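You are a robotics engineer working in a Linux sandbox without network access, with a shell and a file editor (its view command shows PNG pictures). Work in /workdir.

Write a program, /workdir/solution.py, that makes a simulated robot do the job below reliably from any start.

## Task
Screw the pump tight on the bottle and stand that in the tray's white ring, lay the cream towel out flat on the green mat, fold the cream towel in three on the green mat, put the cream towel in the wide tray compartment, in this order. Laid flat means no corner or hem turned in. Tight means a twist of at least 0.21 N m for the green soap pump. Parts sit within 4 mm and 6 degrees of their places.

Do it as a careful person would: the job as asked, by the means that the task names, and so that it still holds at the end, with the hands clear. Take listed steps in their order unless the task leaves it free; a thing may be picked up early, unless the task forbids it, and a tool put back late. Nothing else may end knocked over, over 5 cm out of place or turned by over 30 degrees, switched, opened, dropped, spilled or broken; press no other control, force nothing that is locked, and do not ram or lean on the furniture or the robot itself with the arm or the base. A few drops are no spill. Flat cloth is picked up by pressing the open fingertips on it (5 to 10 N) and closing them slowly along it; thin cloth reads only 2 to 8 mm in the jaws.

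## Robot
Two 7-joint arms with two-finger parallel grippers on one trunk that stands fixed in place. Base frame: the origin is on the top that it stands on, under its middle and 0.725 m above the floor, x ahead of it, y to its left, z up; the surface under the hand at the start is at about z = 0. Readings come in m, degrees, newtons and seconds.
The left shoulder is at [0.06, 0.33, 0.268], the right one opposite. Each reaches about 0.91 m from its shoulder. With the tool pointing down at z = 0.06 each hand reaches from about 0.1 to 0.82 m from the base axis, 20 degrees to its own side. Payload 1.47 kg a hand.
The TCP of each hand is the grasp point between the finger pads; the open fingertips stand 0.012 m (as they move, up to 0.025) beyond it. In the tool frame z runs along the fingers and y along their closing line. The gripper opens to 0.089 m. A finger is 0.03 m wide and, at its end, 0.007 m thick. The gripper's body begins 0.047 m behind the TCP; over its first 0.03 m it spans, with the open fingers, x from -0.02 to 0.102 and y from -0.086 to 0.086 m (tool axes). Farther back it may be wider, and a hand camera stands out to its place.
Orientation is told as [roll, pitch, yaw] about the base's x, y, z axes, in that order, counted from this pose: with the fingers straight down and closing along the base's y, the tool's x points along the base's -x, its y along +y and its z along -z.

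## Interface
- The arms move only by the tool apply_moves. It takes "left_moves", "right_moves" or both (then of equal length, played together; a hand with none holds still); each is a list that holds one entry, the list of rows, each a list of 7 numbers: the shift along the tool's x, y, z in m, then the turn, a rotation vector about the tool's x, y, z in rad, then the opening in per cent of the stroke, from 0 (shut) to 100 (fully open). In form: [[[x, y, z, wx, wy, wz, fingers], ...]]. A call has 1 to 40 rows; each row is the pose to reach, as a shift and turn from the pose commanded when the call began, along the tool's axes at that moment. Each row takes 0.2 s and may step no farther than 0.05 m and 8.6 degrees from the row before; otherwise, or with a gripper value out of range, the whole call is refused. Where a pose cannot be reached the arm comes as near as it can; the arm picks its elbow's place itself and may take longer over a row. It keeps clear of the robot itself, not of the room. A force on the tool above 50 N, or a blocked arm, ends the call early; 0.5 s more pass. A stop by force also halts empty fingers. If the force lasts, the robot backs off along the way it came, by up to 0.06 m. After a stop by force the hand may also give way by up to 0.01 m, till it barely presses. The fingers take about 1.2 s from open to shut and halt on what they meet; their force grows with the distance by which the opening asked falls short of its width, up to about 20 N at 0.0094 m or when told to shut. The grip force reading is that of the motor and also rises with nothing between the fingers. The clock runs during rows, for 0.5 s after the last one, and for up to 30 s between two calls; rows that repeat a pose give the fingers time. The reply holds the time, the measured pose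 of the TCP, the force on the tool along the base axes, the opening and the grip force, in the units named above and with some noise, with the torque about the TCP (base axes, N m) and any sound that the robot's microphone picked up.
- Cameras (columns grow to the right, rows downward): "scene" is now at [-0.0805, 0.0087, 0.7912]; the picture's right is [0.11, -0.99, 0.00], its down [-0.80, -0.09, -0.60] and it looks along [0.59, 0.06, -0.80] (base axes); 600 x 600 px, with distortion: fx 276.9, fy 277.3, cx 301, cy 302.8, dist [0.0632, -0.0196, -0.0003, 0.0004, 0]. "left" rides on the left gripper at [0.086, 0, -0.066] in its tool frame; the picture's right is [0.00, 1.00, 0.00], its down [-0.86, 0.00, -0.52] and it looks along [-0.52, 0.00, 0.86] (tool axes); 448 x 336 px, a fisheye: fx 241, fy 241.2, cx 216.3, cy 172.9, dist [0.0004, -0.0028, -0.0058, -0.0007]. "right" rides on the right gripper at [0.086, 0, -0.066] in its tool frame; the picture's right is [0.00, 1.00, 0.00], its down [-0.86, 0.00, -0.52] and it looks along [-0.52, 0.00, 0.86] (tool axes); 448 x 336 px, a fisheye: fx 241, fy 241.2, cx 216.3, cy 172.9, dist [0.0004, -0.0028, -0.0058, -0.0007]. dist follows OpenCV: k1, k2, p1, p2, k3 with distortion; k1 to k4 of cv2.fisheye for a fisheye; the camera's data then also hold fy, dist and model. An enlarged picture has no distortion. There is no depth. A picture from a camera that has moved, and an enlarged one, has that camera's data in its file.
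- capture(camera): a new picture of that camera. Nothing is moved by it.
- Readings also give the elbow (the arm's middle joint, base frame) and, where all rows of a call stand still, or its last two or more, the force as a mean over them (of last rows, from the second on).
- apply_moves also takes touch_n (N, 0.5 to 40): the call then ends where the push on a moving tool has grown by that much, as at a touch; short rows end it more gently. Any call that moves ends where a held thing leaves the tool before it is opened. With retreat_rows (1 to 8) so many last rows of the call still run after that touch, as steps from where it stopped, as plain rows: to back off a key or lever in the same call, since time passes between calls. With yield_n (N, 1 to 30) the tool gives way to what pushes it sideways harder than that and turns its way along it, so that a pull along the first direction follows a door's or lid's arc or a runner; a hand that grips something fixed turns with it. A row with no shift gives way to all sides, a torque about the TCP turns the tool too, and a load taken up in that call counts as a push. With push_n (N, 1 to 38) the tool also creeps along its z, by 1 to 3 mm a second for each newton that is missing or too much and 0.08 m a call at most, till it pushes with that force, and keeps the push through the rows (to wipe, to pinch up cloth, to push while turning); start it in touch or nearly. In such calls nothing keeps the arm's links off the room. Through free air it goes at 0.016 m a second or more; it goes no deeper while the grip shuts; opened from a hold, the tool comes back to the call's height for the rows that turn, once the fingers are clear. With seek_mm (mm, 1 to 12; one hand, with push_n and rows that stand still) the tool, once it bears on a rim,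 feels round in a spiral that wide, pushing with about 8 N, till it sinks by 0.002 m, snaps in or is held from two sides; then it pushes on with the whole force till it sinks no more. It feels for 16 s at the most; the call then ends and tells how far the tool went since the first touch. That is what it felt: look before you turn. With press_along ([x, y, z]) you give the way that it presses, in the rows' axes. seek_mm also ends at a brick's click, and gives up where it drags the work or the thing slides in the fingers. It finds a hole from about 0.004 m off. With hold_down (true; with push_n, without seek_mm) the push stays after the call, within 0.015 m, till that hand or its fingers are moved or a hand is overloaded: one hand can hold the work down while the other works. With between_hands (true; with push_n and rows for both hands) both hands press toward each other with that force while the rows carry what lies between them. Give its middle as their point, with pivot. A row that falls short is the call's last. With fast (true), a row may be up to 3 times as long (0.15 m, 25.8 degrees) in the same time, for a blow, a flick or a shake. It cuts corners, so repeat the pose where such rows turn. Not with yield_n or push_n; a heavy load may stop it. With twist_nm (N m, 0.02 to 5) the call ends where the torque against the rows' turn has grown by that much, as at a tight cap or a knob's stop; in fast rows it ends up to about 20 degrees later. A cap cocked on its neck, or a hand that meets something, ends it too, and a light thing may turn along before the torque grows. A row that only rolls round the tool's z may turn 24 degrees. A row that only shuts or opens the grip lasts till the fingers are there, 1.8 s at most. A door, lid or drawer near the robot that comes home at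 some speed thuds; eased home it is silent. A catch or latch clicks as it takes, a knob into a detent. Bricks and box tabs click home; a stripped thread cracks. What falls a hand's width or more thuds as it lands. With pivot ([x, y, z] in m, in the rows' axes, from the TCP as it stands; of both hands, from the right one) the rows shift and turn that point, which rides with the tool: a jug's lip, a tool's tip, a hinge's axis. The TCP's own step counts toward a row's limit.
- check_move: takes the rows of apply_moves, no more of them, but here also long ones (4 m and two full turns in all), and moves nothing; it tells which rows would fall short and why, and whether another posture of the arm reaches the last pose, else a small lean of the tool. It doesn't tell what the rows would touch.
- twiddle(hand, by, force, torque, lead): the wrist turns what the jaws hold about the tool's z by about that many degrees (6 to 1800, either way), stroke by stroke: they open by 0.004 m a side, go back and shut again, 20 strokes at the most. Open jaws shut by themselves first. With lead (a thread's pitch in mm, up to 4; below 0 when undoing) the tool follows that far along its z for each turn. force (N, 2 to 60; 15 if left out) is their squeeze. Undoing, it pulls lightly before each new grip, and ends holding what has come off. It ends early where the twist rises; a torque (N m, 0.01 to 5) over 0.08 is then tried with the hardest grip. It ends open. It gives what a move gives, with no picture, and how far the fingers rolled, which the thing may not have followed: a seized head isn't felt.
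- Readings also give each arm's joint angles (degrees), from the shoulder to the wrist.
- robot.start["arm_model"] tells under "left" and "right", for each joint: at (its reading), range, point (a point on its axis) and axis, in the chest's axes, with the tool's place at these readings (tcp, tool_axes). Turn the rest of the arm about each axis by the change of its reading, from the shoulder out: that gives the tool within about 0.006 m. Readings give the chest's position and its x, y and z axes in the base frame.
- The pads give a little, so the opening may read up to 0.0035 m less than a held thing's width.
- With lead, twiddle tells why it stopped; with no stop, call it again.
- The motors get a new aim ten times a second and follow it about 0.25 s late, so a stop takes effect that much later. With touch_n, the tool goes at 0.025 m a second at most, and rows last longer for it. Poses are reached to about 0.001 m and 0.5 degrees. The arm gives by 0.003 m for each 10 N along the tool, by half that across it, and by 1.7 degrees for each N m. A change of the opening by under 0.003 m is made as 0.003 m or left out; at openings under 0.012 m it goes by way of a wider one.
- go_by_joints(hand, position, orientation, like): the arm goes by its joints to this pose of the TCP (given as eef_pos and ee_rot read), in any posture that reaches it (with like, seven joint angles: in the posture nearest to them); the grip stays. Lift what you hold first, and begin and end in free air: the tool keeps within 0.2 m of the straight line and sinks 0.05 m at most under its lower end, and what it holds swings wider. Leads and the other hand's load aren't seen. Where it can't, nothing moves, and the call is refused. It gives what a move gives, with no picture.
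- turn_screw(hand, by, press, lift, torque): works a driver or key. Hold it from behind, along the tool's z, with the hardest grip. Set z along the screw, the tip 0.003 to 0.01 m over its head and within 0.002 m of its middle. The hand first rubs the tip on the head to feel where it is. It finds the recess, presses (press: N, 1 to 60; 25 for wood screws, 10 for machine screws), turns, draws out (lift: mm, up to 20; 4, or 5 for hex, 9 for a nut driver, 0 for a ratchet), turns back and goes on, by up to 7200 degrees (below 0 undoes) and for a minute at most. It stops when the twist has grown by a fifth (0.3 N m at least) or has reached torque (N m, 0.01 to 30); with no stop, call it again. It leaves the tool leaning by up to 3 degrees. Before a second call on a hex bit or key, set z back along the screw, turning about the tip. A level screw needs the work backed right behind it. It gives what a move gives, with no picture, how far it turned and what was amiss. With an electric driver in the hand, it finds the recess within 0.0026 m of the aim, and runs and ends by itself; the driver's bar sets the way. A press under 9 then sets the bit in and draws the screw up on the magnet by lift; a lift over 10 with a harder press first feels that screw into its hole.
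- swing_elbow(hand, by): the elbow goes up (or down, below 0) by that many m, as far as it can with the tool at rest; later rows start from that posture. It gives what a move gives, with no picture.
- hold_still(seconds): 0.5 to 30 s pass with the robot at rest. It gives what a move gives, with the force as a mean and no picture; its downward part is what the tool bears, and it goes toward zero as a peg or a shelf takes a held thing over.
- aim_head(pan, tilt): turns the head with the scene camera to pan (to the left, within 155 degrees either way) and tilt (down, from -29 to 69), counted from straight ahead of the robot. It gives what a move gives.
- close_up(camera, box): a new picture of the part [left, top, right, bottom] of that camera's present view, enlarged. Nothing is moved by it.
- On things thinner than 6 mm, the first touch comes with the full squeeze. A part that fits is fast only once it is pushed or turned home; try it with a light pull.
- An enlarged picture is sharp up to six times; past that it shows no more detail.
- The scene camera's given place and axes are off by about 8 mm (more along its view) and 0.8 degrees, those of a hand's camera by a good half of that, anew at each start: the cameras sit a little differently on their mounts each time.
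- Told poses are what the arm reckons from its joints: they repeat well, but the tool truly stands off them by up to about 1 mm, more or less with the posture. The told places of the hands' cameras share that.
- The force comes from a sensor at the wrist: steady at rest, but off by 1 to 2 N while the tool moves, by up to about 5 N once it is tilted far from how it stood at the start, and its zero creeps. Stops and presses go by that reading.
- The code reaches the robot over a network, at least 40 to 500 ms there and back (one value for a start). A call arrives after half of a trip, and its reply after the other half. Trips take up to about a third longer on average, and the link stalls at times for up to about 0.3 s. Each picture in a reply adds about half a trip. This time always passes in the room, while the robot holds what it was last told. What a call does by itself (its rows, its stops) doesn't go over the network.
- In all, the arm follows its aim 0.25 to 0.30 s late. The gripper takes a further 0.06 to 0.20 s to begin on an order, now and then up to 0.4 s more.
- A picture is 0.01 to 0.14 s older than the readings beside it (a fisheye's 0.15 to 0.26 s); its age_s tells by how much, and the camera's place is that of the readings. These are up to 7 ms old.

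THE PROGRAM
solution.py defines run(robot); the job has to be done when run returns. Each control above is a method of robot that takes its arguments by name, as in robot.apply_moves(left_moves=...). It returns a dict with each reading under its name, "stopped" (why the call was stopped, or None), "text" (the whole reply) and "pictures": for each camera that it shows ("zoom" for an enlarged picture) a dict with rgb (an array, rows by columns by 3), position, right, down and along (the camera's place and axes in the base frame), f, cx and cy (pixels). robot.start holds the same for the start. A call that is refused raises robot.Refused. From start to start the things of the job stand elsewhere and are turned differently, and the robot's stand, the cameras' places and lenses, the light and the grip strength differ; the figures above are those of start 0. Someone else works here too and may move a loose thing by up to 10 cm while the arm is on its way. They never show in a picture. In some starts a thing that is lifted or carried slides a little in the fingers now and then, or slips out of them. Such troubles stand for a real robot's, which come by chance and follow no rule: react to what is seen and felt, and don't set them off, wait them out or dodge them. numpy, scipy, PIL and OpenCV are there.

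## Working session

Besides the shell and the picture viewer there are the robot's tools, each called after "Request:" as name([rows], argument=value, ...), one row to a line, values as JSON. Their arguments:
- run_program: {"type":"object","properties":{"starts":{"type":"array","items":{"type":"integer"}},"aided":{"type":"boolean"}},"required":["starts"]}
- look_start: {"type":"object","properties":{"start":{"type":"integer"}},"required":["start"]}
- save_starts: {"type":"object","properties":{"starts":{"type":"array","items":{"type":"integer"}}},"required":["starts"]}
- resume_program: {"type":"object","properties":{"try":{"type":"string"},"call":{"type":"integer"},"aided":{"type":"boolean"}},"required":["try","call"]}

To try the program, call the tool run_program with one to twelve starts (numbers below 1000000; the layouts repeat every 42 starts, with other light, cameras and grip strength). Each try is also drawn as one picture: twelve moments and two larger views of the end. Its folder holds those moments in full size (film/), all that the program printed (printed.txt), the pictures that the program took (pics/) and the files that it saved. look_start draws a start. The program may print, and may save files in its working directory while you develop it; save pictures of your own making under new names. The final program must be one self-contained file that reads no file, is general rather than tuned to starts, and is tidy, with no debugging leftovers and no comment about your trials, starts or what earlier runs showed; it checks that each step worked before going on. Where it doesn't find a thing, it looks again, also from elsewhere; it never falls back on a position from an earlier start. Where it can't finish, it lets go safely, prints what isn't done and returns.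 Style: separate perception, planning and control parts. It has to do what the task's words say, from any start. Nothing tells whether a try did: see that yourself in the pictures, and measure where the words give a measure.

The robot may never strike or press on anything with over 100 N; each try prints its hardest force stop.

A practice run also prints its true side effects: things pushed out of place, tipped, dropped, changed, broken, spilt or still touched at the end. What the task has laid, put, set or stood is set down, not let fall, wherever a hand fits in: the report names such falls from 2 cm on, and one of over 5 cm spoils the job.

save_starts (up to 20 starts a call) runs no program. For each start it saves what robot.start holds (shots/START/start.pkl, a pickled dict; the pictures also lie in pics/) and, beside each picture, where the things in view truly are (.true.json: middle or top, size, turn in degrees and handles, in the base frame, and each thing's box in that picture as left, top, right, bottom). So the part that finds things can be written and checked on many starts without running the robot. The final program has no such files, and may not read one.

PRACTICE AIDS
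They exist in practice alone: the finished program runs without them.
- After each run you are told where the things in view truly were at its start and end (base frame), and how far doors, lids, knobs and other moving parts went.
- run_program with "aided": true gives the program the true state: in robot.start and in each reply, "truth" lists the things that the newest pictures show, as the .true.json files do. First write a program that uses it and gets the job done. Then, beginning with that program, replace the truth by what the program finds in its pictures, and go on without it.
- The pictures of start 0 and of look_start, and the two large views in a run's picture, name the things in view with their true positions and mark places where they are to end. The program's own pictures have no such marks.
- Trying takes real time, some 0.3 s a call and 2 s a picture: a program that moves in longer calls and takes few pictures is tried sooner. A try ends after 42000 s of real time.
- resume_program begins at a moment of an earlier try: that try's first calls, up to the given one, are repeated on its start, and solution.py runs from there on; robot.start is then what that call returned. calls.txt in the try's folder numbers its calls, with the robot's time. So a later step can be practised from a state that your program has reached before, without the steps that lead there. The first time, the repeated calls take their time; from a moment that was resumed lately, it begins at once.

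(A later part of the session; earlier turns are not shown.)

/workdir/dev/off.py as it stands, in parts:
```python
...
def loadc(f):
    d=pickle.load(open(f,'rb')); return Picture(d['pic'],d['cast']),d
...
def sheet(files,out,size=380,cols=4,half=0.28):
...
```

```bash
cd /workdir; ls runs | tail -30; cat /tmp/b.py; ls runs/020_start13; grep -v '^#' runs/020_start13/log.txt | cut -c1-260 | head -80
```

```text
018_start43
018_start52
018_start58
018_start63
018_start80
019_start12
020_start0
020_start1
020_start11
020_start12
020_start13
020_start16
020_start17
020_start2
020_start28
020_start29
020_start3
020_start36
021_start0
021_start11
021_start12
021_start17
021_start28
021_start29
021_start35
021_start38
021_start43
021_start52
021_start63
021_start80
exec(open('/workdir/dev/off.py').read())
st,_=load(0)
for d in sorted(glob.glob('runs/020_*')):
    last=None; prev=None
    for f in sorted(glob.glob(d+'/c*.pkl')):
        p,D=loadc(f)
        if D['camera']!='scene' or 'cream towel' not in D['truth'] or 'washstand tray' not in D['truth']: continue
        t=D['truth']['cream towel']; room=true_room(D['truth'])
        class E: pass
        e=E(); e.rig=E(); e.rig.joints=lambda:D['joints']; e.planner=Planner(st,room)
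        o=Outline(p,room.mat.centre,0.36,Eyes.hidden(e,p,'scene'))
        if t['own_corners']==last:
            if prev.has_moved(o): print('   FALSE MOVE',f)
            continue
        last=t['own_corners']; prev=o; C=np.array(last)
        if C[:,2].max()>0.15: continue
        def near(c): k=np.linalg.norm(C[:,:2]-c.point[:2],axis=1); return f'{k.argmin()}:{k.min()*1000:.0f}(f{c.fault:.1f})'
        if o.share>0.4: print(d[-2:],f[-7:-4],f"{o.share:.2f}/{t['lies_open']}",[('L' if h.long else 's')+f'{h.fault:.1f} '+' '.join(near(c) for c in h.corners) for h in o.hems()[:3]])
c005.pkl
c008.pkl
c017.pkl
c033.pkl
c036.pkl
c057.pkl
c060.pkl
c081.pkl
c082.pkl
c083.pkl
c087.pkl
c105.pkl
c108.pkl
c125.pkl
c128.pkl
c141.pkl
calls.txt
film
film.png
log.txt
p003.pkl
p003.png
p005.pkl
p005.png
p008.pkl
p008.png
p014.pkl
p014.png
p017.pkl
p017.png
p024.pkl
p024.png
p033.pkl
p033.png
p036.pkl
p036.png
p042.pkl
p042.png
p048.pkl
p048.png
p057.pkl
p057.png
p060.pkl
p060.png
p066.pkl
p066.png
p072.pkl
p072.png
p081.pkl
p081.png
p082.pkl
p082.png
p083.pkl
p083.png
p087.pkl
p087.png
p093.pkl
p093.png
p099.pkl
p099.png
p105.pkl
p105.png
p108.pkl
p108.png
p114.pkl
p114.png
p125.pkl
p125.png
p128.pkl
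p128.png
p134.pkl
p134.png
p141.pkl
p141.png
pics
printed.txt
solution.py
VARIANT 13 Po 0 Po a8
site Box([0.48  0.015],90.0,[0.41  0.245])
ENTER look ()
LEAVE look Outline(area=0.37,['Corner([ 0.4414 -0.017 ],in=19,ang=84,f=0.6)', 'Corner([ 0.5281 -0.0582],in=84,ang=133,f=1.9)', 'Corner([0.7184 0.0822],in=189,ang=86,f=1.4)', 'Corner([0.6932 0.1205],in=209,ang=149,f=3.6)', 'Corner([0.5998 0.186 ],in=-103,ang=13
   towel [[0.568, 0.183, 0.005], [0.508, 0.098, 0.008], [0.444, -0.016, 0.006], [0.603, 0.15, 0.056]] 0.32 0.056
ENTER unfold (Outline(area=0.37,['Corner([ 0.4414 -0.017 ],in=19,ang=84,f=0.6)', 'Corner([ 0.5281 -0.0582],in=84,ang=133,f=1.9)', 'Corner([0.7184 0.0822],in=189,ang=86,f=1.4)', 'Corner([0.6932 0.1205],in=209,ang=149,f=3.6)', 'Corner([0.5998 0.186 ],in=-103,ang
LEAVE unfold False
ENTER lay_by_diagonal (Corner([ 0.4414 -0.017 ],in=19,ang=84,f=0.6))
PINCH right [ 0.465  -0.0088  0.    ] 19.308881209890757 180 0
      >> ["stopped in row 11 (right hand): the force on the tool changed by as much as was asked; the commanded pose now lies on the row's line, as far along as the tool got"]
PINCH left [0.523  0.0831 0.    ] -97.03097400563041 180 0
      >> ["stopped in row 11 (left hand): the force on the tool changed by as much as was asked; the commanded pose now lies on the row's line, as far along as the tool got"]
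      >> ['stopped in row 2 (left hand): the held thing left the tool; the commanded pose is now the measured one']
ENTER stretch (0.41)
LEAVE stretch 0.4102
   towel [[0.471, 0.245, 0.268], [0.468, 0.137, 0.067], [0.476, -0.206, 0.285], [0.429, -0.091, 0.089]] 0.27 0.292
LEAVE lay_by_diagonal True
   towel [[0.38, 0.246, 0.003], [0.603, 0.13, 0.003], [0.379, -0.203, 0.014], [0.47, -0.102, 0.003]] 0.51 0.036
ENTER look ()
LEAVE look Outline(area=0.54,['Corner([ 0.3828 -0.2033],in=63,ang=43,f=3.3)', 'Corner([ 0.5369 -0.1312],in=147,ang=100,f=0.8)', 'Corner([0.6049 0.129 ],in=198,ang=94,f=0.5)', 'Corner([0.3806 0.2415],in=-60,ang=61,f=2.2)'])
   towel [[0.38, 0.246, 0.003], [0.603, 0.13, 0.003], [0.379, -0.203, 0.014], [0.47, -0.102, 0.003]] 0.51 0.036
ENTER unfold (Outline(area=0.54,['Corner([ 0.3828 -0.2033],in=63,ang=43,f=3.3)', 'Corner([ 0.5369 -0.1312],in=147,ang=100,f=0.8)', 'Corner([0.6049 0.129 ],in=198,ang=94,f=0.5)', 'Corner([0.3806 0.2415],in=-60,ang=61,f=2.2)']))
ENTER lay_by_hem (Corner([ 0.3844 -0.2045],in=65,ang=60,f=3.0),Corner([0.6049 0.129 ],in=198,ang=94,f=0.5),.)
PINCH left [0.5811 0.1212 0.    ] 197.99744437888813 0 0
      >> ["stopped in row 11 (left hand): the force on the tool changed by as much as was asked; the commanded pose now lies on the row's line, as far along as the tool got"]
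PINCH right [ 0.395  -0.1818  0.    ] 64.96032798628566 180 0
      >> ["stopped in row 11 (right hand): the force on the tool changed by as much as was asked; the commanded pose now lies on the row's line, as far along as the tool got"]
      >> ['stopped in row 2 (right hand): the held thing left the tool; the commanded pose is now the measured one']
ENTER stretch (0.41)
      >> ["stopped in row 11 (right hand): the force on the tool changed by as much as was asked; the commanded pose now lies on the row's line, as far along as the tool got"]
LEAVE stretch 0.3729
   towel [[0.518, 0.195, 0.104], [0.489, 0.211, 0.333], [0.488, -0.179, 0.311], [0.452, -0.197, 0.118]] 0.16 0.333
LEAVE lay_by_hem True
   towel [[0.37, 0.218, 0.003], [0.61, 0.212, 0.023], [0.62, -0.176, 0.011], [0.373, -0.197, 0.007]] 0.94 0.024
LEAVE unfold True
ENTER look ()
LEAVE look Outline(area=1.02,['Corner([ 0.3722 -0.1985],in=54,ang=93,f=0.6)', 'Corner([ 0.6287 -0.1817],in=145,ang=70,f=1.1)', 'Corner([0.6306 0.2111],in=-156,ang=40,f=3.0)', 'Corner([0.367  0.2174],in=-52,ang=94,f=0.6)'])
   towel [[0.37, 0.218, 0.003], [0.61, 0.212, 0.023], [0.62, -0.176, 0.011], [0.373, -0.197, 0.007]] 0.94 0.024
ENTER lay_by_hem (Corner([0.367  0.2174],in=-52,ang=94,f=0.6),Corner([ 0.3722 -0.1985],in=54,ang=93,f=0.6),.)
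PINCH left [0.3793 0.2016 0.    ] -52.1723240930444 142.87875724626005 0
      >> ["stopped in row 9 (left hand): the force on the tool changed by as much as was asked; the commanded pose now lies on the row's line, as far along as the tool got"]
PINCH right [ 0.3838 -0.1822  0.    ] 54.39578097718503 216.3106521760306 0
      >> ["stopped in row 9 (right hand): the force on the tool changed by as much as was asked; the commanded pose now lies on the row's line, as far along as the tool got"]
ENTER stretch (0.41)
      >> ["stopped in row 14 (right hand): the force on the tool changed by as much as was asked; the commanded pose now lies on the row's line, as far along as the tool got"]
LEAVE stretch 0.4049
   towel [[0.477, 0.233, 0.307], [0.488, 0.238, 0.078], [0.474, -0.175, 0.065], [0.479, -0.194, 0.317]] 0.07 0.319
LEAVE lay_by_hem True
   towel [[0.346, 0.229, 0.003], [0.601, 0.241, 0.003], [0.614, -0.177, 0.003], [0.357, -0.184, 0.007]] 1.0 0.009
ENTER look ()
LEAVE look Outline(area=1.08,['Corner([ 0.355  -0.1857],in=46,ang=88,f=0.6)', 'Corner([ 0.6159 -0.1804],in=136,ang=91,f=0.7)', 'Corner([0.5976 0.2375],in=-129,ang=100,f=0.8)', 'Corner([0.345  0.2287],in=-43,ang=90,f=0.7)'])
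   towel [[0.346, 0.229, 0.003], [0.601, 0.241, 0.003], [0.614, -0.177, 0.003], [0.357, -0.184, 0.007]] 1.0 0.009
ENTER look ()
LEAVE look Outline(area=1.08,['Corner([ 0.355  -0.1859],in=46,ang=88,f=0.6)', 'Corner([ 0.6159 -0.1799],in=136,ang=91,f=0.7)', 'Corner([0.5976 0.2373],in=-129,ang=100,f=0.8)', 'Corner([0.345  0.2287],in=-43,ang=90,f=0.7)'])
   towel [[0.346, 0.229, 0.003], [0.601, 0.241, 0.003], [0.614, -0.177, 0.003], [0.357, -0.184, 0.007]] 1.0 0.009
ENTER look ()
LEAVE look Outline(area=1.08,['Corner([ 0.355  -0.1858],in=46,ang=88,f=0.6)', 'Corner([ 0.616  -0.1803],in=136,ang=91,f=0.6)', 'Corner([0.5974 0.2378],in=-129,ang=99,f=0.7)', 'Corner([0.3449 0.2284],in=-43,ang=90,f=0.7)'])
   towel [[0.346, 0.229, 0.003], [0.601, 0.241, 0.003], [0.614, -0.177, 0.003], [0.357, -0.184, 0.007]] 1.0 0.009
ENTER fold (Box([0.4832 0.0251],91.6,[0.4158 0.2588]),1,0.13,.)
PINCH left [0.5836 0.2232 0.    ] -133.38479748284684 225.0 0
      >> ["stopped in row 9 (left hand): the force on the tool changed by as much as was asked; the commanded pose now lies on the row's line, as far along as the tool got"]
PINCH right [0.3594 0.2146 0.    ] -43.38479748284684 -90.0 0
      >> ["stopped in row 10 (right hand): the force on the tool changed by as much as was asked; the commanded pose now lies on the row's line, as far along as the tool got"]
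LEAVE fold True
   towel [[0.366, 0.009, 0.015], [0.613, -0.004, 0.019], [0.611, -0.167, 0.003], [0.352, -0.168, 0.007]] 0.59 0.026
ENTER look ()
LEAVE look Outline(area=0.66,['Corner([ 0.3505 -0.1712],in=45,ang=90,f=0.4)', 'Corner([ 0.6115 -0.1695],in=135,ang=90,f=0.4)', 'Corner([ 0.6291 -0.0374],in=170,ang=137,f=2.9)', 'Corner([ 0.6295 -0.0114],in=184,ang=147,f=3.7)', 'Corner([0.6262 0.0582],in=213,an
   towel [[0.366, 0.009, 0.015], [0.613, -0.004, 0.019], [0.611, -0.167, 0.003], [0.352, -0.168, 0.007]] 0.59 0.026
ENTER fold (Box([ 0.4853 -0.0471],87.5,[0.2494 0.2623]),-1,0.1247,.)
PINCH left [ 0.3652 -0.1576  0.    ] 42.51885350260129 45.0 0
      >> ["stopped in row 9 (left hand): the force on the tool changed by as much as was asked; the commanded pose now lies on the row's line, as far along as the tool got"]
PINCH right [ 0.598  -0.1547  0.    ] 132.5188535026013 135.0 0
      >> ["stopped in row 9 (right hand): the force on the tool changed by as much as was asked; the commanded pose now lies on the row's line, as far along as the tool got"]
RAISE fold Mishap('the fingers closed on nothing')
MISHAP the fingers closed on nothing
ENTER free_hands ()
      >> ['stopped in row 1 (right hand): the held thing left the tool; the commanded pose is now the measured one']
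LEAVE free_hands None
   towel [[0.361, 0.005, 0.015], [0.611, -0.016, 0.018], [0.585, -0.182, 0.003], [0.342, -0.171, 0.009]] 0.59 0.025
ENTER look ()
```

View /workdir/start0/pics/000_scene.png

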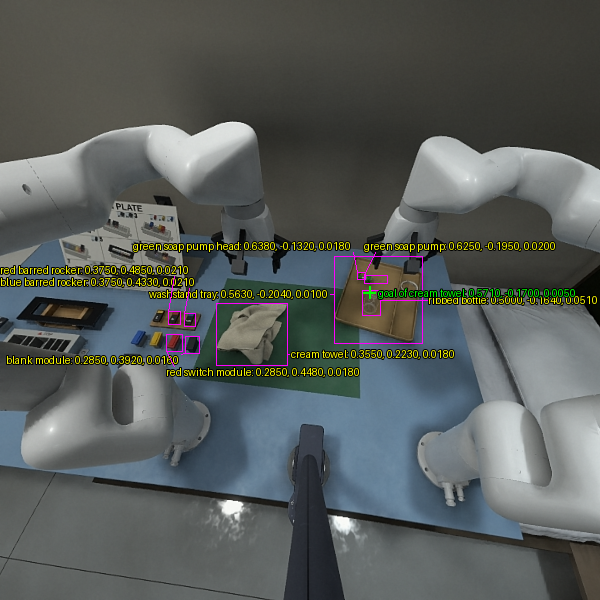

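```bash
cd /workdir; cat > /tmp/c.py <<'E'
exec(open('/workdir/dev/off.py').read())
files=[]
for s in (13,11,2,0):
    d=f'runs/020_start{s}'; last=None
    for f in sorted(glob.glob(d+'/c*.pkl')):
        p,D=loadc(f)
        if D['camera']!='scene' or 'cream towel' not in D['truth']: continue
        t=D['truth']['cream towel']
        if t['own_corners']==last: continue
        last=t['own_corners']; files.append(f)
print(len(files)); sheet(files[:30],'/tmp/s1.png',size=300,cols=6)
E
python3 /tmp/c.py; python3 /tmp/b.py; for s in 0 1 2 3 11 12 13 16 17 28 29 36; do echo "== $s"; cat runs/020_start$s/printed.txt | head -12 | cut -c1-300; done
```

```text
34
t0 062 0.55/0.59 ['s3.3 0:4(f0.6) 1:2(f0.4)']
t0 092 0.45/0.5 ['s2.4 0:4(f2.7) 1:2(f0.5)']
11 035 0.43/0.43 ['s4.6 1:3(f0.4) 0:44(f1.3)']
11 063 0.57/0.58 ['s2.1 3:2(f1.7) 2:4(f0.4)', 's2.9 0:3(f0.4) 1:11(f1.6)']
11 088 0.85/0.83 ['L3.1 0:3(f0.7) 3:3(f0.5)', 's4.5 3:3(f0.5) 2:12(f3.8)']
11 112 0.97/0.97 ['s1.7 3:1(f0.8) 2:2(f0.6)', 'L1.9 2:2(f0.6) 1:3(f0.7)', 's4.4 1:3(f0.7) 0:21(f2.4)']
11 133 0.63/0.61 []
12 036 0.48/0.48 ['s4.4 2:5(f1.3) 3:2(f0.6)']
12 087 0.50/0.49 []
12 099 0.50/0.5 []
12 125 0.42/0.4 []
13 033 0.50/0.51 ['s2.0 1:2(f0.5) 0:5(f2.2)']
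13 057 0.96/0.94 ['s2.1 3:2(f0.6) 2:10(f1.1)', 'L2.3 0:3(f0.6) 3:2(f0.6)', 's3.6 1:21(f3.0) 0:3(f0.6)']
13 081 1.01/1.0 ['s1.5 3:3(f0.6) 2:4(f0.7)', 's1.7 1:5(f0.8) 0:1(f0.7)', 'L1.9 0:1(f0.7) 3:3(f0.6)']
13 105 0.62/0.59 []
13 125 0.61/0.59 []
16 057 0.43/0.4 []
16 085 0.51/0.52 ['s2.0 3:2(f0.3) 2:6(f3.4)', 's2.9 0:5(f4.0) 1:2(f0.4)']
16 109 0.91/0.9 ['L2.2 3:2(f0.7) 0:3(f0.5)', 's2.6 0:3(f0.5) 1:12(f1.4)', 's4.1 2:13(f3.5) 3:2(f0.7)']
17 040 0.60/0.59 ['s2.4 3:1(f0.4) 2:3(f1.4)']
17 075 0.53/0.51 ['s5.0 2:1(f0.5) 3:3(f1.5)']
17 107 0.45/0.43 ['s4.9 2:1(f0.5) 3:41(f1.1)']
t2 039 0.44/0.44 ['s3.9 2:8(f2.3) 3:4(f0.6)']
t2 068 0.79/0.78 ['s4.2 1:57(f0.9) 0:1(f0.6)', 'L5.0 2:2(f2.5) 1:57(f0.9)']
t2 098 0.85/0.81 ['L2.0 0:1(f0.6) 3:4(f0.5)', 's3.9 3:4(f0.5) 2:7(f2.1)', 's4.0 1:54(f0.6) 0:1(f0.6)']
t2 114 0.86/0.83 ['L1.9 0:2(f0.7) 3:4(f0.7)', 's2.3 3:4(f0.7) 2:9(f1.1)', 'L2.8 2:9(f1.1) 1:56(f0.5)']
t2 130 0.86/0.83 ['L1.7 0:2(f0.5) 3:4(f0.6)', 's2.1 3:4(f0.6) 2:9(f0.9)', 'L3.2 2:9(f0.9) 1:57(f0.6)']
t2 149 0.48/0.44 []
28 037 0.43/0.43 ['s5.0 2:2(f1.5) 3:2(f0.6)']
28 051 0.43/0.43 ['s4.9 2:3(f1.5) 3:2(f0.6)']
28 083 0.51/0.5 ['s4.7 0:0(f1.2) 1:9(f4.1)']
28 114 0.93/0.93 ['L2.6 2:3(f0.5) 1:7(f0.8)', 's2.9 3:1(f0.6) 2:3(f0.5)', 'L4.6 0:3(f3.4) 3:1(f0.6)']
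29 054 0.58/0.59 ['s4.1 3:5(f0.6) 2:49(f1.7)', 's5.1 0:20(f2.3) 1:2(f0.4)']
29 086 0.68/0.68 ['s4.2 2:2(f0.7) 3:3(f1.2)']
29 115 0.97/0.96 ['s1.5 2:2(f0.7) 3:2(f0.5)', 'L1.8 3:2(f0.5) 0:2(f0.6)', 'L1.9 1:14(f0.6) 2:2(f0.7)']
29 139 0.59/0.59 []
t3 042 0.49/0.49 ['s5.6 2:6(f0.7) 3:3(f0.5)', 's7.8 1:26(f1.4) 0:14(f1.9)']
t3 071 0.80/0.78 ['s3.5 1:16(f1.5) 0:2(f0.6)', 'L6.4 2:8(f2.6) 1:16(f1.5)']
t3 083 0.80/0.78 ['L3.7 0:3(f0.6) 3:4(f0.5)', 's4.3 1:32(f1.6) 0:3(f0.6)', 'L6.9 2:18(f3.1) 1:32(f1.6)']
t3 104 0.82/0.82 ['L2.7 0:1(f0.6) 3:2(f0.7)', 's4.0 1:34(f1.5) 0:1(f0.6)', 's5.1 1:2(f2.8) 0:1(f0.6)']
t3 125 0.85/0.84 ['L2.0 0:1(f0.6) 3:2(f0.6)', 's4.1 1:35(f1.6) 0:1(f0.6)', 's4.8 1:17(f2.0) 0:1(f0.6)']
t3 142 0.87/0.87 ['L2.0 0:1(f0.5) 3:2(f0.6)', 's3.7 3:2(f0.6) 2:33(f1.5)', 's3.8 1:35(f1.5) 0:1(f0.5)']
t3 174 0.51/0.5 []
== 0
not opened
== 1
not opened
== 2
== 3
== 11
== 12
not opened
== 13
== 16
not opened
== 17
not opened
== 28
not opened
== 29
== 36
Traceback (most recent call last):
  File "solution.py", line 2292, in run
    spy=Spy(robot); lay,spread,fold,stow=TABLE_[which(robot)].split(); log('VARIANT',which(robot),lay,spread,fold,stow)
                                         ~~~~~~^^^^^^^^^^^^^^
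KeyError: 41
```

View /tmp/s1.png

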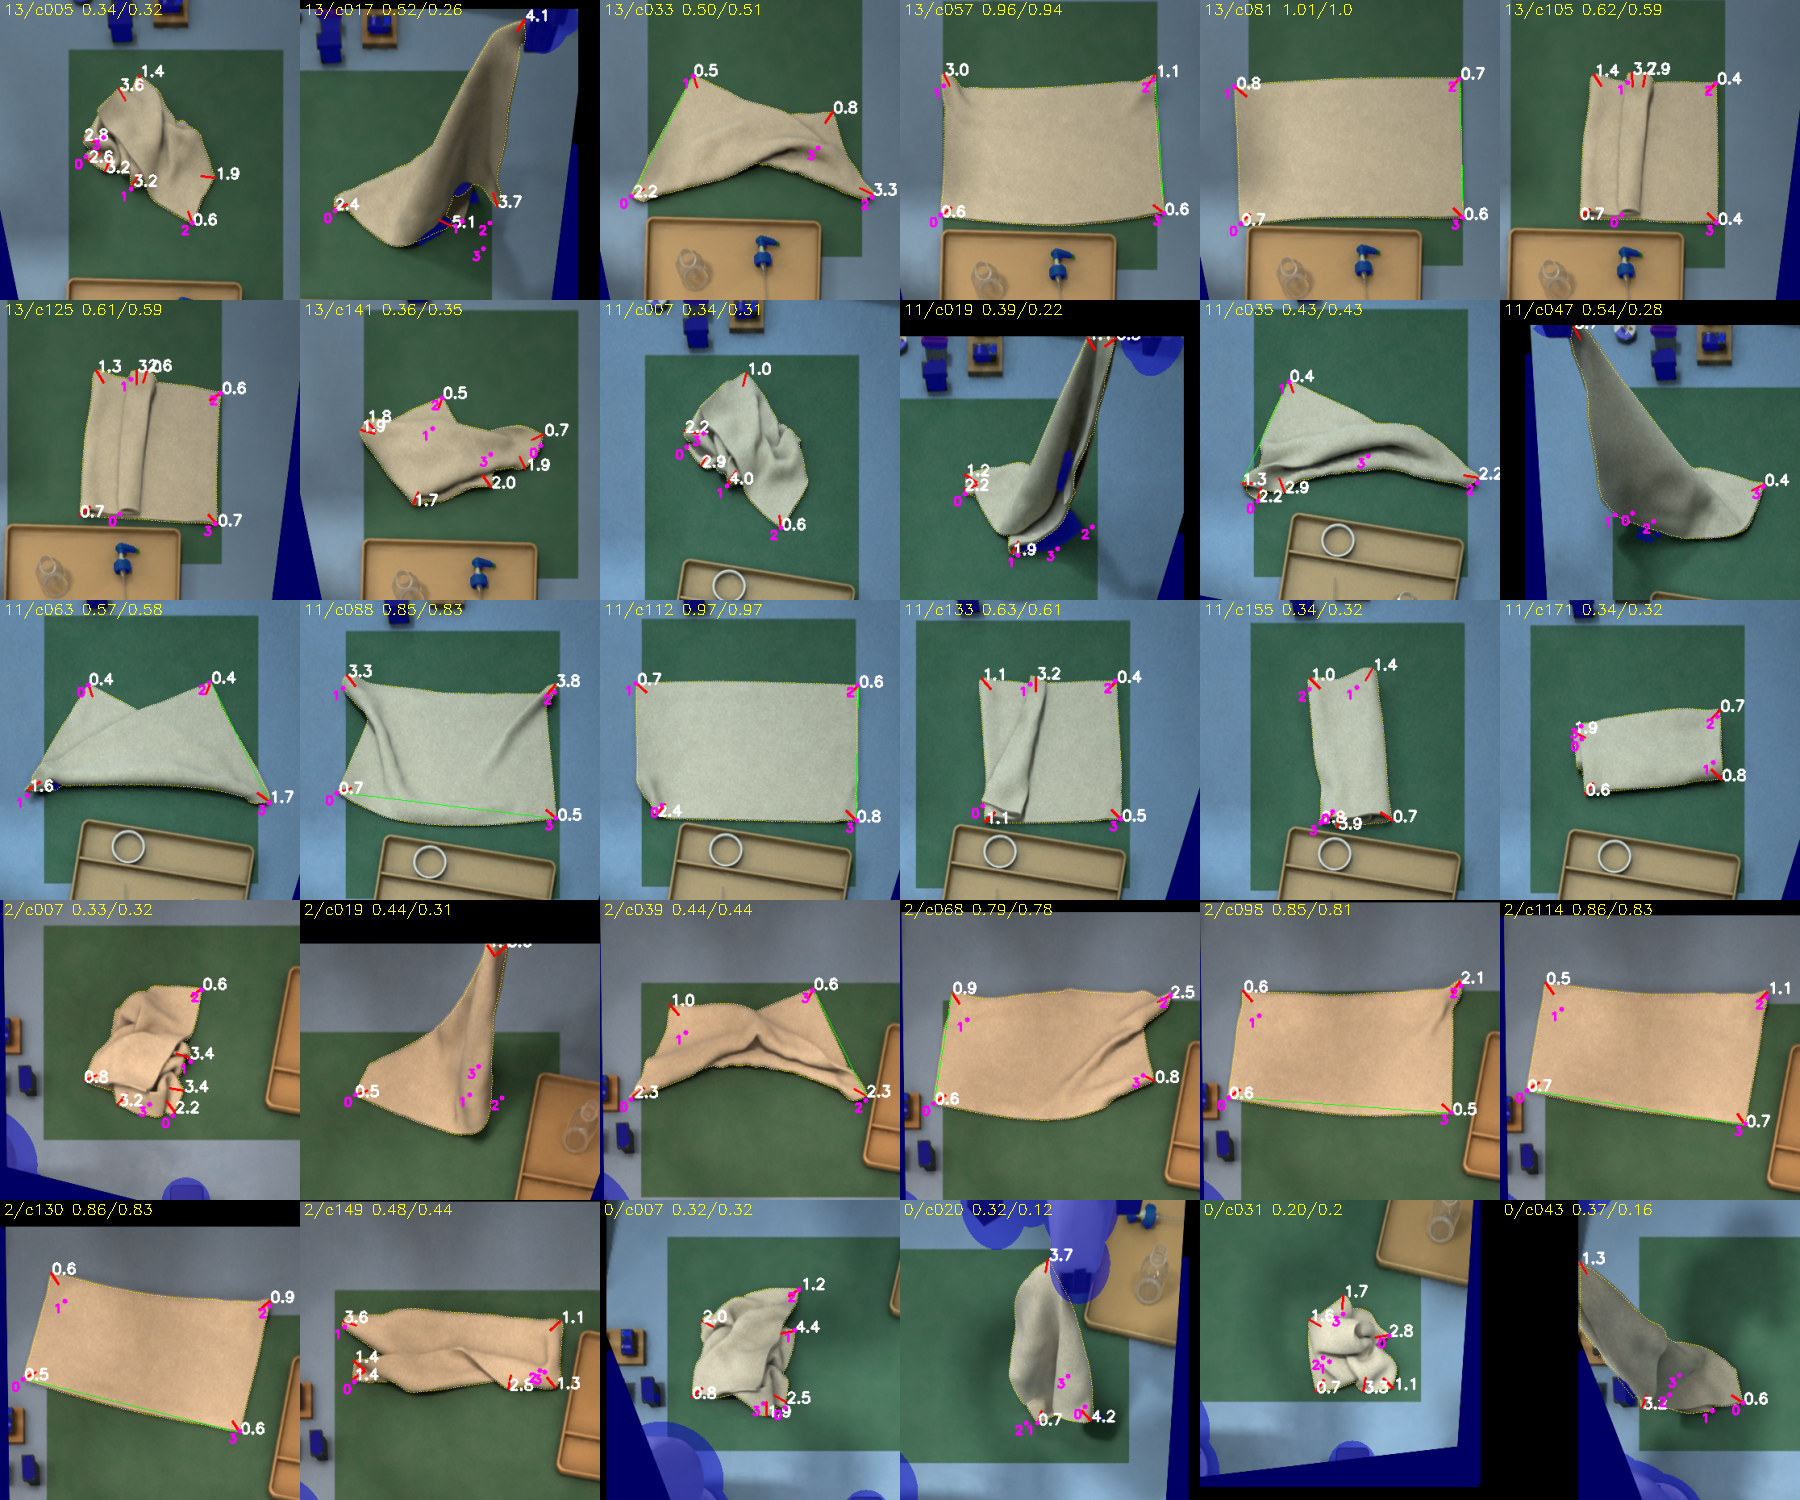

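```bash
cd /workdir; cat src/50_pump.py
```

```text
# ---------------------------------------------------------------- the job: the pump and the bottle

SEATED_TWIST = 0.19
TIGHT_TWIST = 0.30
LEAST_TWIST = 0.24
# How far the pump may be off a guess: in the fingers, lying on a floor and standing upright.
IN_HAND_SPREAD = (0.0006, 0.004, 0.004, 5, 0.5, 8)
LYING_SPREAD = (0.005, 0.0005, 0.005, 1, 8, 12)
UPRIGHT_SPREAD = (0.005, 0.005, 0.005, 1, 1, 20)


class Dispenser:
    """Puts the pump into the bottle, screws it tight and stands the bottle in the ring."""

    def __init__(self, rig, eyes):
        self.rig, self.eyes, self.planner, self.room = rig, eyes, rig.planner, rig.planner.room
        self.joined = self.tight = self.confirmed = False
        self.foot = self.ring = None
        self.last_seen = self.room.tray.centre
        self.held = None

    def run(self):
        for _ in range(8):
            try:
                return self.attempt()
            except Mishap as mishap:
                print("trying the pump again:", mishap)
                self.put_back()
        raise Failure("the pump could not be screwed on and stood in the ring")

    def put_back(self):
        """Frees the hands: the pump alone is laid in the tray, the bottle is stood where it stood."""
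        rig = self.rig
        for hand in sorted(HANDS, key=rig.gap, reverse=True):
            if rig.holds(hand) and rig.holds(OTHER[hand]):
                self.withdraw(hand)
            elif not rig.holds(hand):
                rig.set_down(hand)
        for hand in filter(rig.holds, HANDS):
            rig.rest(OTHER[hand])
            position, axes = rig.pose(hand)
            if self.joined:
                self.room.things.clear()
                by_body = rig.gap(hand) > 0.04
                offset = -UP * BODY_BELOW_COLLAR if by_body else position - self.held.pump((position, axes)).collar
                scripts = [[(self.foot + UP * height + turn(UP, yaw) @ offset, turn(UP, yaw) @ axes)
                            for height in (0.2, 0.15 if by_body else COLLAR_ON_THREAD + 0.015)] for yaw in range(0, 360, 20)]
            else:
                scripts = lay_down_scripts(self.held, self.eyes.free_spots(0.075))
            plan = rig.begin(hand, self.planner.one(hand, scripts, rig.joints()))
            rig.move(hand, plan.poses[1], step=0.02)
            self.last_seen = plan.poses[1][0]
            rig.set_down(hand)
        self.room.things.clear()

    def withdraw(self, hand):
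        """Opens the fingers and draws them back from the bottle."""
        self.rig.set_fingers([hand], 70, 100)
        position, axes = self.rig.pose(hand)
        self.rig.move(hand, (position - axes[:, 2] * 0.1, axes), step=0.03)

    def attempt(self):
        self.find_ring()
        pump = self.eyes.search("pump", self.spots(self.last_seen), lambda h, spot: self.eyes.pump_near(h, spot, self.joined))
        self.joined |= pump.upright
        if not self.joined:
            self.find_bottle()
        hand = self.pick(pump)
        if not self.joined:
            self.insert(hand)
        self.take_from_above(hand, self.hand_over(hand))
        if self.tight:
            self.rig.set_fingers([hand], 45, 0)
        else:
            self.tighten(hand)
            self.tight = True
        self.stand_in_ring(hand)

    def spots(self, first):
        tray = self.room.tray
        return [at_height(first, 0.0), *tray.world([0, 0, 0.12, -0.12], [0.15, -0.15, 0, 0]), self.room.mat.centre]

    def find_ring(self):
        spots = self.spots(self.room.tray.centre)
        self.ring = self.eyes.search("ring", spots, lambda hand, spot: self.eyes.ring_near(hand, spot, 0.16))
        self.room.tray = oriented_tray(self.room.tray, self.ring)

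    def find_bottle(self):
        self.foot = self.eyes.search("bottle", self.spots(self.room.tray.centre), self.eyes.bottle_near)
        self.room.things["bottle"] = bottle_balls(self.foot)
        for hand in filter(self.rig.holds, HANDS):
            self.rig.rest(OTHER[hand])

    def pick_plans(self, hand, pump, ways):
        """Plans for taking the pump, and their worth with the insertion that is to follow."""
        now = {hand: self.rig.joints()[hand], OTHER[hand]: REST_POSTURE}
        plans = self.planner.one(hand, [pick_script(pump, *way[:2]) for way in ways], now, [way[2] for way in ways])
        if not plans:
            return -np.inf, plans
        held = Held(plans[0].poses[2], pump)
        scripts = insertion_scripts(held, self.room.floor(pump.collar) if self.joined else self.foot)[0]
        onward = [self.planner.one(hand, scripts[::2], now, ignore=["bottle"]),
                  self.planner.one(hand, [[(self.ring + UP * 0.15, tool(yaw, lean))] for yaw in range(0, 360, 60)
                                          for lean in (0, 22)], now, ignore=["bottle"])]
        return plans[0].merit + sum(found[0].merit if found else -10 for found in onward), plans

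    def pick(self, pump):
        """Takes the pump by its collar, from the side; gives the hand that holds it."""
        rig, eyes, ways = self.rig, self.eyes, pick_ways(pump)
        self.last_seen = pump.collar
        options = {hand: self.pick_plans(hand, pump, ways) for hand in HANDS}
        hand = max(HANDS, key=lambda h: options[h][0])
        rig.rest(OTHER[hand])
        rig.set_fingers([hand], 70)
        plan = rig.begin(hand, options[hand][1])
        views = []
        for pose in plan.poses[:2]:
            rig.carry(hand, pose, step=0.025, rest=1)
            views.append(eyes.pump_view(hand, pump))
            seen = fit_pump(views, pump, UPRIGHT_SPREAD if pump.upright else LYING_SPREAD)
            if seen.match < 0.65:
                raise Mishap("the pump is no longer where it was seen")
            pump = seen
        script = pick_script(pump, *ways[plan.index][:2])
        rig.carry(hand, script[1], grip=60)
        rig.move(hand, script[2], step=0.008, touch_n=6)
        rig.set_fingers([hand], 0)
        self.held = Held(rig.pose(hand), pump)
        self.held.collar[1] = 0.0
        if not 0.024 < rig.gap(hand) < 0.034:
            rig.set_fingers([hand], 70)
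            raise Mishap("the fingers missed the collar")
        rig.carry(hand, script[3], step=0.025)
        if self.joined:
            rig.begin(hand, self.planner.one(hand, [[self.held.upright(at_height(pump.collar, 0.22), tool(yaw, -70))]
                                                    for yaw in range(0, 360, 20)], rig.joints()))
        return hand

    def check_hold(self, hand):
        """Looks how the pump sits in the fingers; False if it has slid since it was last seen."""
        pose = self.rig.pose(hand)
        seen = known = self.held.pump(pose)
        view, closing = self.eyes.pump_view(hand, known), pose[1][:, 1]
        frame = np.column_stack([closing, np.cross(known.stem, closing), known.stem])
        for _ in range(2):
            seen = fit_pump([view], seen, IN_HAND_SPREAD, frame)
        if seen.match < 0.55 or not 0.024 < self.rig.gap(hand) < 0.031:
            raise Mishap("the pump has slipped")
        slide = frame.T @ (seen.collar - known.collar)
        tilt = np.degrees(np.arctan2(seen.stem @ frame[:, 1], seen.stem @ known.stem))
        firm = abs(tilt) < 2.5 and abs(slide[1]) < 0.002 and abs(slide[2]) < 0.005
        share, roll = 0.5 if firm else 1.0, turn(known.stem, bearing(known.axes.T @ seen.nozzle))
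        self.held = Held(pose, Pump(known.collar + frame[:, 1:] @ slide[1:] * share, turn(closing, -tilt * share) @ roll @ known.axes))
        return firm

    def press(self, hand, axes, point, clearance=0.003, force=6.0):
        """Lifts the collar clear, brings it over a point and lowers it until it bears; gives where it is then."""
        rig = self.rig
        position, now = rig.pose(hand)
        rise = max(point[2] + clearance - self.held.pump((position, now)).collar[2], 0.003)
        above = self.held.upright(point, axes)
        rig.move(hand, (position + UP * rise, now), (at_height(above[0], position[2] + rise), above[1]),
                 self.held.upright(point - UP * 0.016, axes), step=0.004, touch_n=force)
        if rig.lost_hold():
            raise Mishap("the pump has slipped")
        return self.held.pump(rig.pose(hand)).collar

    def aim_at_neck(self, hand):
        """Holds the pump over the neck, and makes sure that both are as they were seen; gives the plan."""
        rig = self.rig
        for _ in range(3):
            scripts, costs = insertion_scripts(self.held, self.foot)
            plan = rig.begin(hand, self.planner.one(hand, scripts, rig.joints(), costs, ignore=["bottle"]))
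            rig.carry(hand, plan.poses[1], step=0.02, rest=2)
            if not self.check_hold(hand):
                scripts = [[rig.pose(hand)] + script[1:] for script in insertion_scripts(self.held, self.foot)[0]]
                if not self.planner.one(hand, [scripts[plan.index]], rig.joints(), from_here=True, ignore=["bottle"]):
                    continue
                rig.carry(hand, scripts[plan.index][1], step=0.02, rest=2)
                self.check_hold(hand)
            foot, before = self.eyes.neck_near(hand, self.foot, BOTTLE_CIRCLES, 0.2), self.foot
            if self.confirmed or (foot is not None and np.linalg.norm(foot - before) < 0.005):
                self.confirmed = False
                return plan
            rig.carry(hand, plan.poses[0])
            self.find_bottle()
            self.confirmed = np.linalg.norm(self.foot - before) < 0.005
        raise Mishap("the bottle's neck is not to be seen under the pump")

    def seat(self, hand, axes):
        """With the tube in the neck, presses the collar down round about until it sinks onto the thread."""
        rim, misses = self.foot + UP * COLLAR_ON_RIM, []
        half_way = (COLLAR_ON_THREAD - COLLAR_ON_RIM) / 2
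        for probe in range(1, 19):
            offset = self.press(hand, axes, rim + next_probe(misses, 0.0016)) - rim
            if offset[2] < half_way + 0.001 or probe % 6 == 0:
                self.rig.settle(hand)
                if not self.check_hold(hand):
                    misses = []
                    offset = self.press(hand, axes, self.held.pump(self.rig.pose(hand)).collar) - rim
                height = self.held.pump(self.rig.pose(hand)).collar[2] - rim[2]
                if height < half_way:
                    return height > -0.013
            misses.append((offset, 0.001 if offset[2] < 0.005 else 0.003))
        return False

    def insert(self, hand):
        """Lowers the pump into the neck, presses its collar on the thread and starts it."""
        rig = self.rig
        for again in (True, True, False):
            plan = self.aim_at_neck(hand)
            axes = plan.poses[2][1]
            rig.carry(hand, self.held.upright(self.foot + UP * COLLAR_IN_SIGHT, axes), step=0.01)
            if (rig.move(hand, self.held.upright(self.foot + UP * (COLLAR_ON_RIM + 0.015), axes), step=0.005, touch_n=3.5)
                    and self.seat(hand, axes)):
                self.joined = True
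                del self.room.things["bottle"]
                pump = self.held.pump(rig.pose(hand))
                rig.carry(hand, self.held.upright(pump.collar - UP * 0.0005, plan.poses[4][1]), step_angle=4)
                return
            position, now = rig.pose(hand)
            rig.carry(hand, (at_height(position, plan.poses[0][0][2]), now), step=0.015)
            if again:
                self.find_bottle()
        raise Mishap("the pump does not go into the bottle")

    def hand_over(self, hand):
        """Lifts the bottle by the collar and gives its body to the other hand; gives the pump's place."""
        rig, holder = self.rig, OTHER[hand]
        plans = plan_handover(self.planner, hand, self.held, rig.pose(hand), rig.joints())
        if plans is None:
            raise Mishap("the hands can't meet at the bottle")
        mine, theirs = plans[0].poses, plans[1].poses
        self.last_seen = mine[2][0]
        rig.carry(hand, *mine[1:3], step=0.02, step_angle=6)
        rig.set_fingers([holder], 100)
        rig.begin(holder, [plans[1]])
        self.check_hold(hand)
        rig.carry(hand, self.held.upright(theirs[1][0] + theirs[1][1][:, 2] * 0.004 + UP * BODY_BELOW_COLLAR, mine[2][1]))
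        rig.carry(holder, theirs[1], step=0.02)
        rig.set_fingers([holder], 70, 62, 0)
        if rig.gap(holder) < 0.04:
            self.joined = False
            self.room.things["bottle"] = bottle_balls(self.foot)
            rig.move(holder, theirs[0], grip=100)
            raise Mishap("the bottle did not come along")
        pump, (middle, axes) = self.held.pump(rig.pose(hand)), rig.pose(holder)
        pump = Pump(pump.collar + axes[:, 1] * ((middle - pump.collar) @ axes[:, 1]), turn(UP, bearing(pump.nozzle)))
        rig.set_fingers([hand], 50, 100)
        rig.move(hand, mine[3], step=0.025)
        self.room.things["bottle"] = bottle_balls(pump.collar - UP * COLLAR_ON_THREAD, True)
        return pump

    @staticmethod
    def upright_pump(views, collar):
        guesses = [Pump(collar, turn(UP, yaw)) for yaw in range(0, 360, 15)]
        return fit_pump(views, max(guesses, key=lambda pump: sum(view.match(pump)[0] for view in views)), UPRIGHT_SPREAD)

    def take_from_above(self, hand, pump):
        """Brings the open fingers down round the collar."""
        rig = self.rig
        plan = rig.begin(hand, self.planner.one(hand, screw_scripts(pump), rig.joints(), ignore=["bottle"]))
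        del self.room.things["bottle"]
        (grip, axes), views = plan.poses[1], []
        for height in (0.1, 0.035):
            rig.carry(hand, (grip + UP * height, axes), step=0.025, rest=1)
            views.append(self.eyes.pump_view(hand, pump))
        seen = self.upright_pump(views, pump.collar)
        if seen.match < 0.55:
            raise Mishap("the bottle has slipped")
        pump = Pump(seen.collar, turn(UP, bearing(seen.nozzle)))
        rig.carry(hand, screw_scripts(pump)[plan.index][1], step=0.015)
        self.held = Held(rig.pose(hand), pump)

    def roll(self, hand, angle, step, pitch=THREAD_PITCH, **options):
        """Rolls the tool clockwise along the thread; gives the angle that it went."""
        rig, before = self.rig, self.rig.pose(hand)[1]
        count = int(np.ceil(abs(angle) / step))
        angles = angle * np.arange(1, count + 1) / count
        rig.send({hand: [[0, 0, float(pitch * a / 360), 0, 0, float(np.radians(a)), rig.grip[hand]] for a in angles]}, **options)
        went = bearing((before.T @ rig.pose(hand)[1])[:, 0])
        return angle / 2 + wrap(went - angle / 2)

    def twist(self, hand):
        """The twist between the hands, as both wrists feel it."""
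        self.rig.wait(0.6)
        if self.rig.gap(hand) < 0.025 or self.rig.gap(OTHER[hand]) < 0.04:
            raise Mishap("the bottle has slipped")
        return (self.rig.torque(hand)[2] - self.rig.torque(OTHER[hand])[2]) / 2

    def tighten(self, hand):
        """Screws the collar down by half turns, and in small steps from where it seats; ends holding it."""
        rig, seated = self.rig, []
        for _ in range(7):
            rig.wait(0.8)
            slack = (rig.torque(hand)[2] - rig.torque(OTHER[hand])[2]) / 2
            rig.set_fingers([hand], 45, 0)
            went = 0.0
            while went < 175:
                if not seated:
                    went += max(self.roll(hand, 180 - went, 8, twist_nm=0.15), 0.5)
                    if not rig.stopped():
                        break
                went += self.roll(hand, 4, 2)
                twist = self.twist(hand) - slack
                if seated or twist > SEATED_TWIST:
                    seated.append(twist)
                if sum(t > TIGHT_TWIST for t in seated) > 1 or (len(seated) > 7 and max(seated) > LEAST_TWIST):
                    return
                if len(seated) > 10:
                    raise Mishap("the fingers slip on the collar")
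            rig.set_fingers([hand], 100)
            self.roll(hand, -180, 22, pitch=0.0)
        raise Mishap("the collar does not seat")

    def stand_in_ring(self, hand):
        """Takes the bottle from the holding hand and lowers it into the ring."""
        rig, holder = self.rig, OTHER[hand]
        self.held.collar[:2] = 0.0
        pose = rig.pose(hand)
        pump = self.held.pump(pose)
        grip = ring_grip(self.planner, hand, pose, pump, self.ring, rig.joints())
        if not np.allclose(grip[1], pose[1]):
            rig.set_fingers([hand], 55)
            rig.carry(hand, grip, step_angle=5)
            rig.set_fingers([hand], 0)
            self.held = Held(rig.pose(hand), pump)
            self.held.collar[1] = 0.0
        self.withdraw(holder)
        self.room.things["bottle"] = bottle_balls(pump.collar - UP * COLLAR_SEATED, True)
        rig.rest(holder)
        del self.room.things["bottle"]
        for _ in range(3):
            scripts = ring_scripts(self.held, self.ring)
            plans = self.planner.one(hand, [[rig.pose(hand)] + s for s in scripts], rig.joints(), from_here=True,
                                     costs=[abs(wrap(bearing(s[0][1][:, 0]) - bearing(rig.pose(hand)[1][:, 0]))) / 200 for s in scripts])
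            plan = plans[0] if plans else rig.begin(hand, self.planner.one(hand, scripts, rig.joints()))
            look, above = scripts[plan.index][:2]
            self.last_seen = self.ring
            rig.carry(hand, look, step=0.025, rest=2)
            ring = self.eyes.ring_near(hand, self.ring, 0.02)
            if ring is None:
                self.find_ring()
                continue
            self.ring = ring
            rig.carry(hand, self.held.upright(ring + UP * 0.12, above[1]), step=0.02)
            if self.feel_into_ring(hand, above[1]):
                return self.leave_in_ring(hand)
            rig.carry(hand, above, step=0.02)
        raise Mishap("the bottle does not go into the ring")

    def feel_into_ring(self, hand, axes):
        """Feels for the height of the ring's rim, then presses round about until the bottle sinks in."""
        expected, misses = self.ring + UP * (COLLAR_SEATED + 0.01), []
        rim = at_height(expected, self.press(hand, axes, expected + self.room.tray.across * 0.012, 0.008, 3.0)[2])
        for _ in range(12 if abs(rim[2] - expected[2]) < 0.008 else 0):
            offset = self.press(hand, axes, rim + next_probe(misses, 0.004)) - rim
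            if offset[2] < -0.006:
                return True
            misses.append((offset, 0.0025))
        return False

    def leave_in_ring(self, hand):
        """Lets go, and looks whether the bottle stands upright in the ring."""
        rig, views = self.rig, []
        pump = Pump(self.ring + UP * COLLAR_SEATED, np.eye(3))
        rig.set_fingers([hand], 45, 100)
        for rise in (0.035, 0.04):
            rig.carry(hand, (rig.pose(hand)[0] + UP * rise, rig.pose(hand)[1]), step=0.025, rest=1)
            views.append(self.eyes.pump_view(hand, pump))
        seen = self.upright_pump(views, pump.collar)
        if seen.match < 0.6 or np.linalg.norm((seen.collar - pump.collar)[:2]) > 0.007:
            raise Mishap("the bottle does not stand in the ring")
        self.room.things["bottle"] = bottle_balls(self.ring, True)
```

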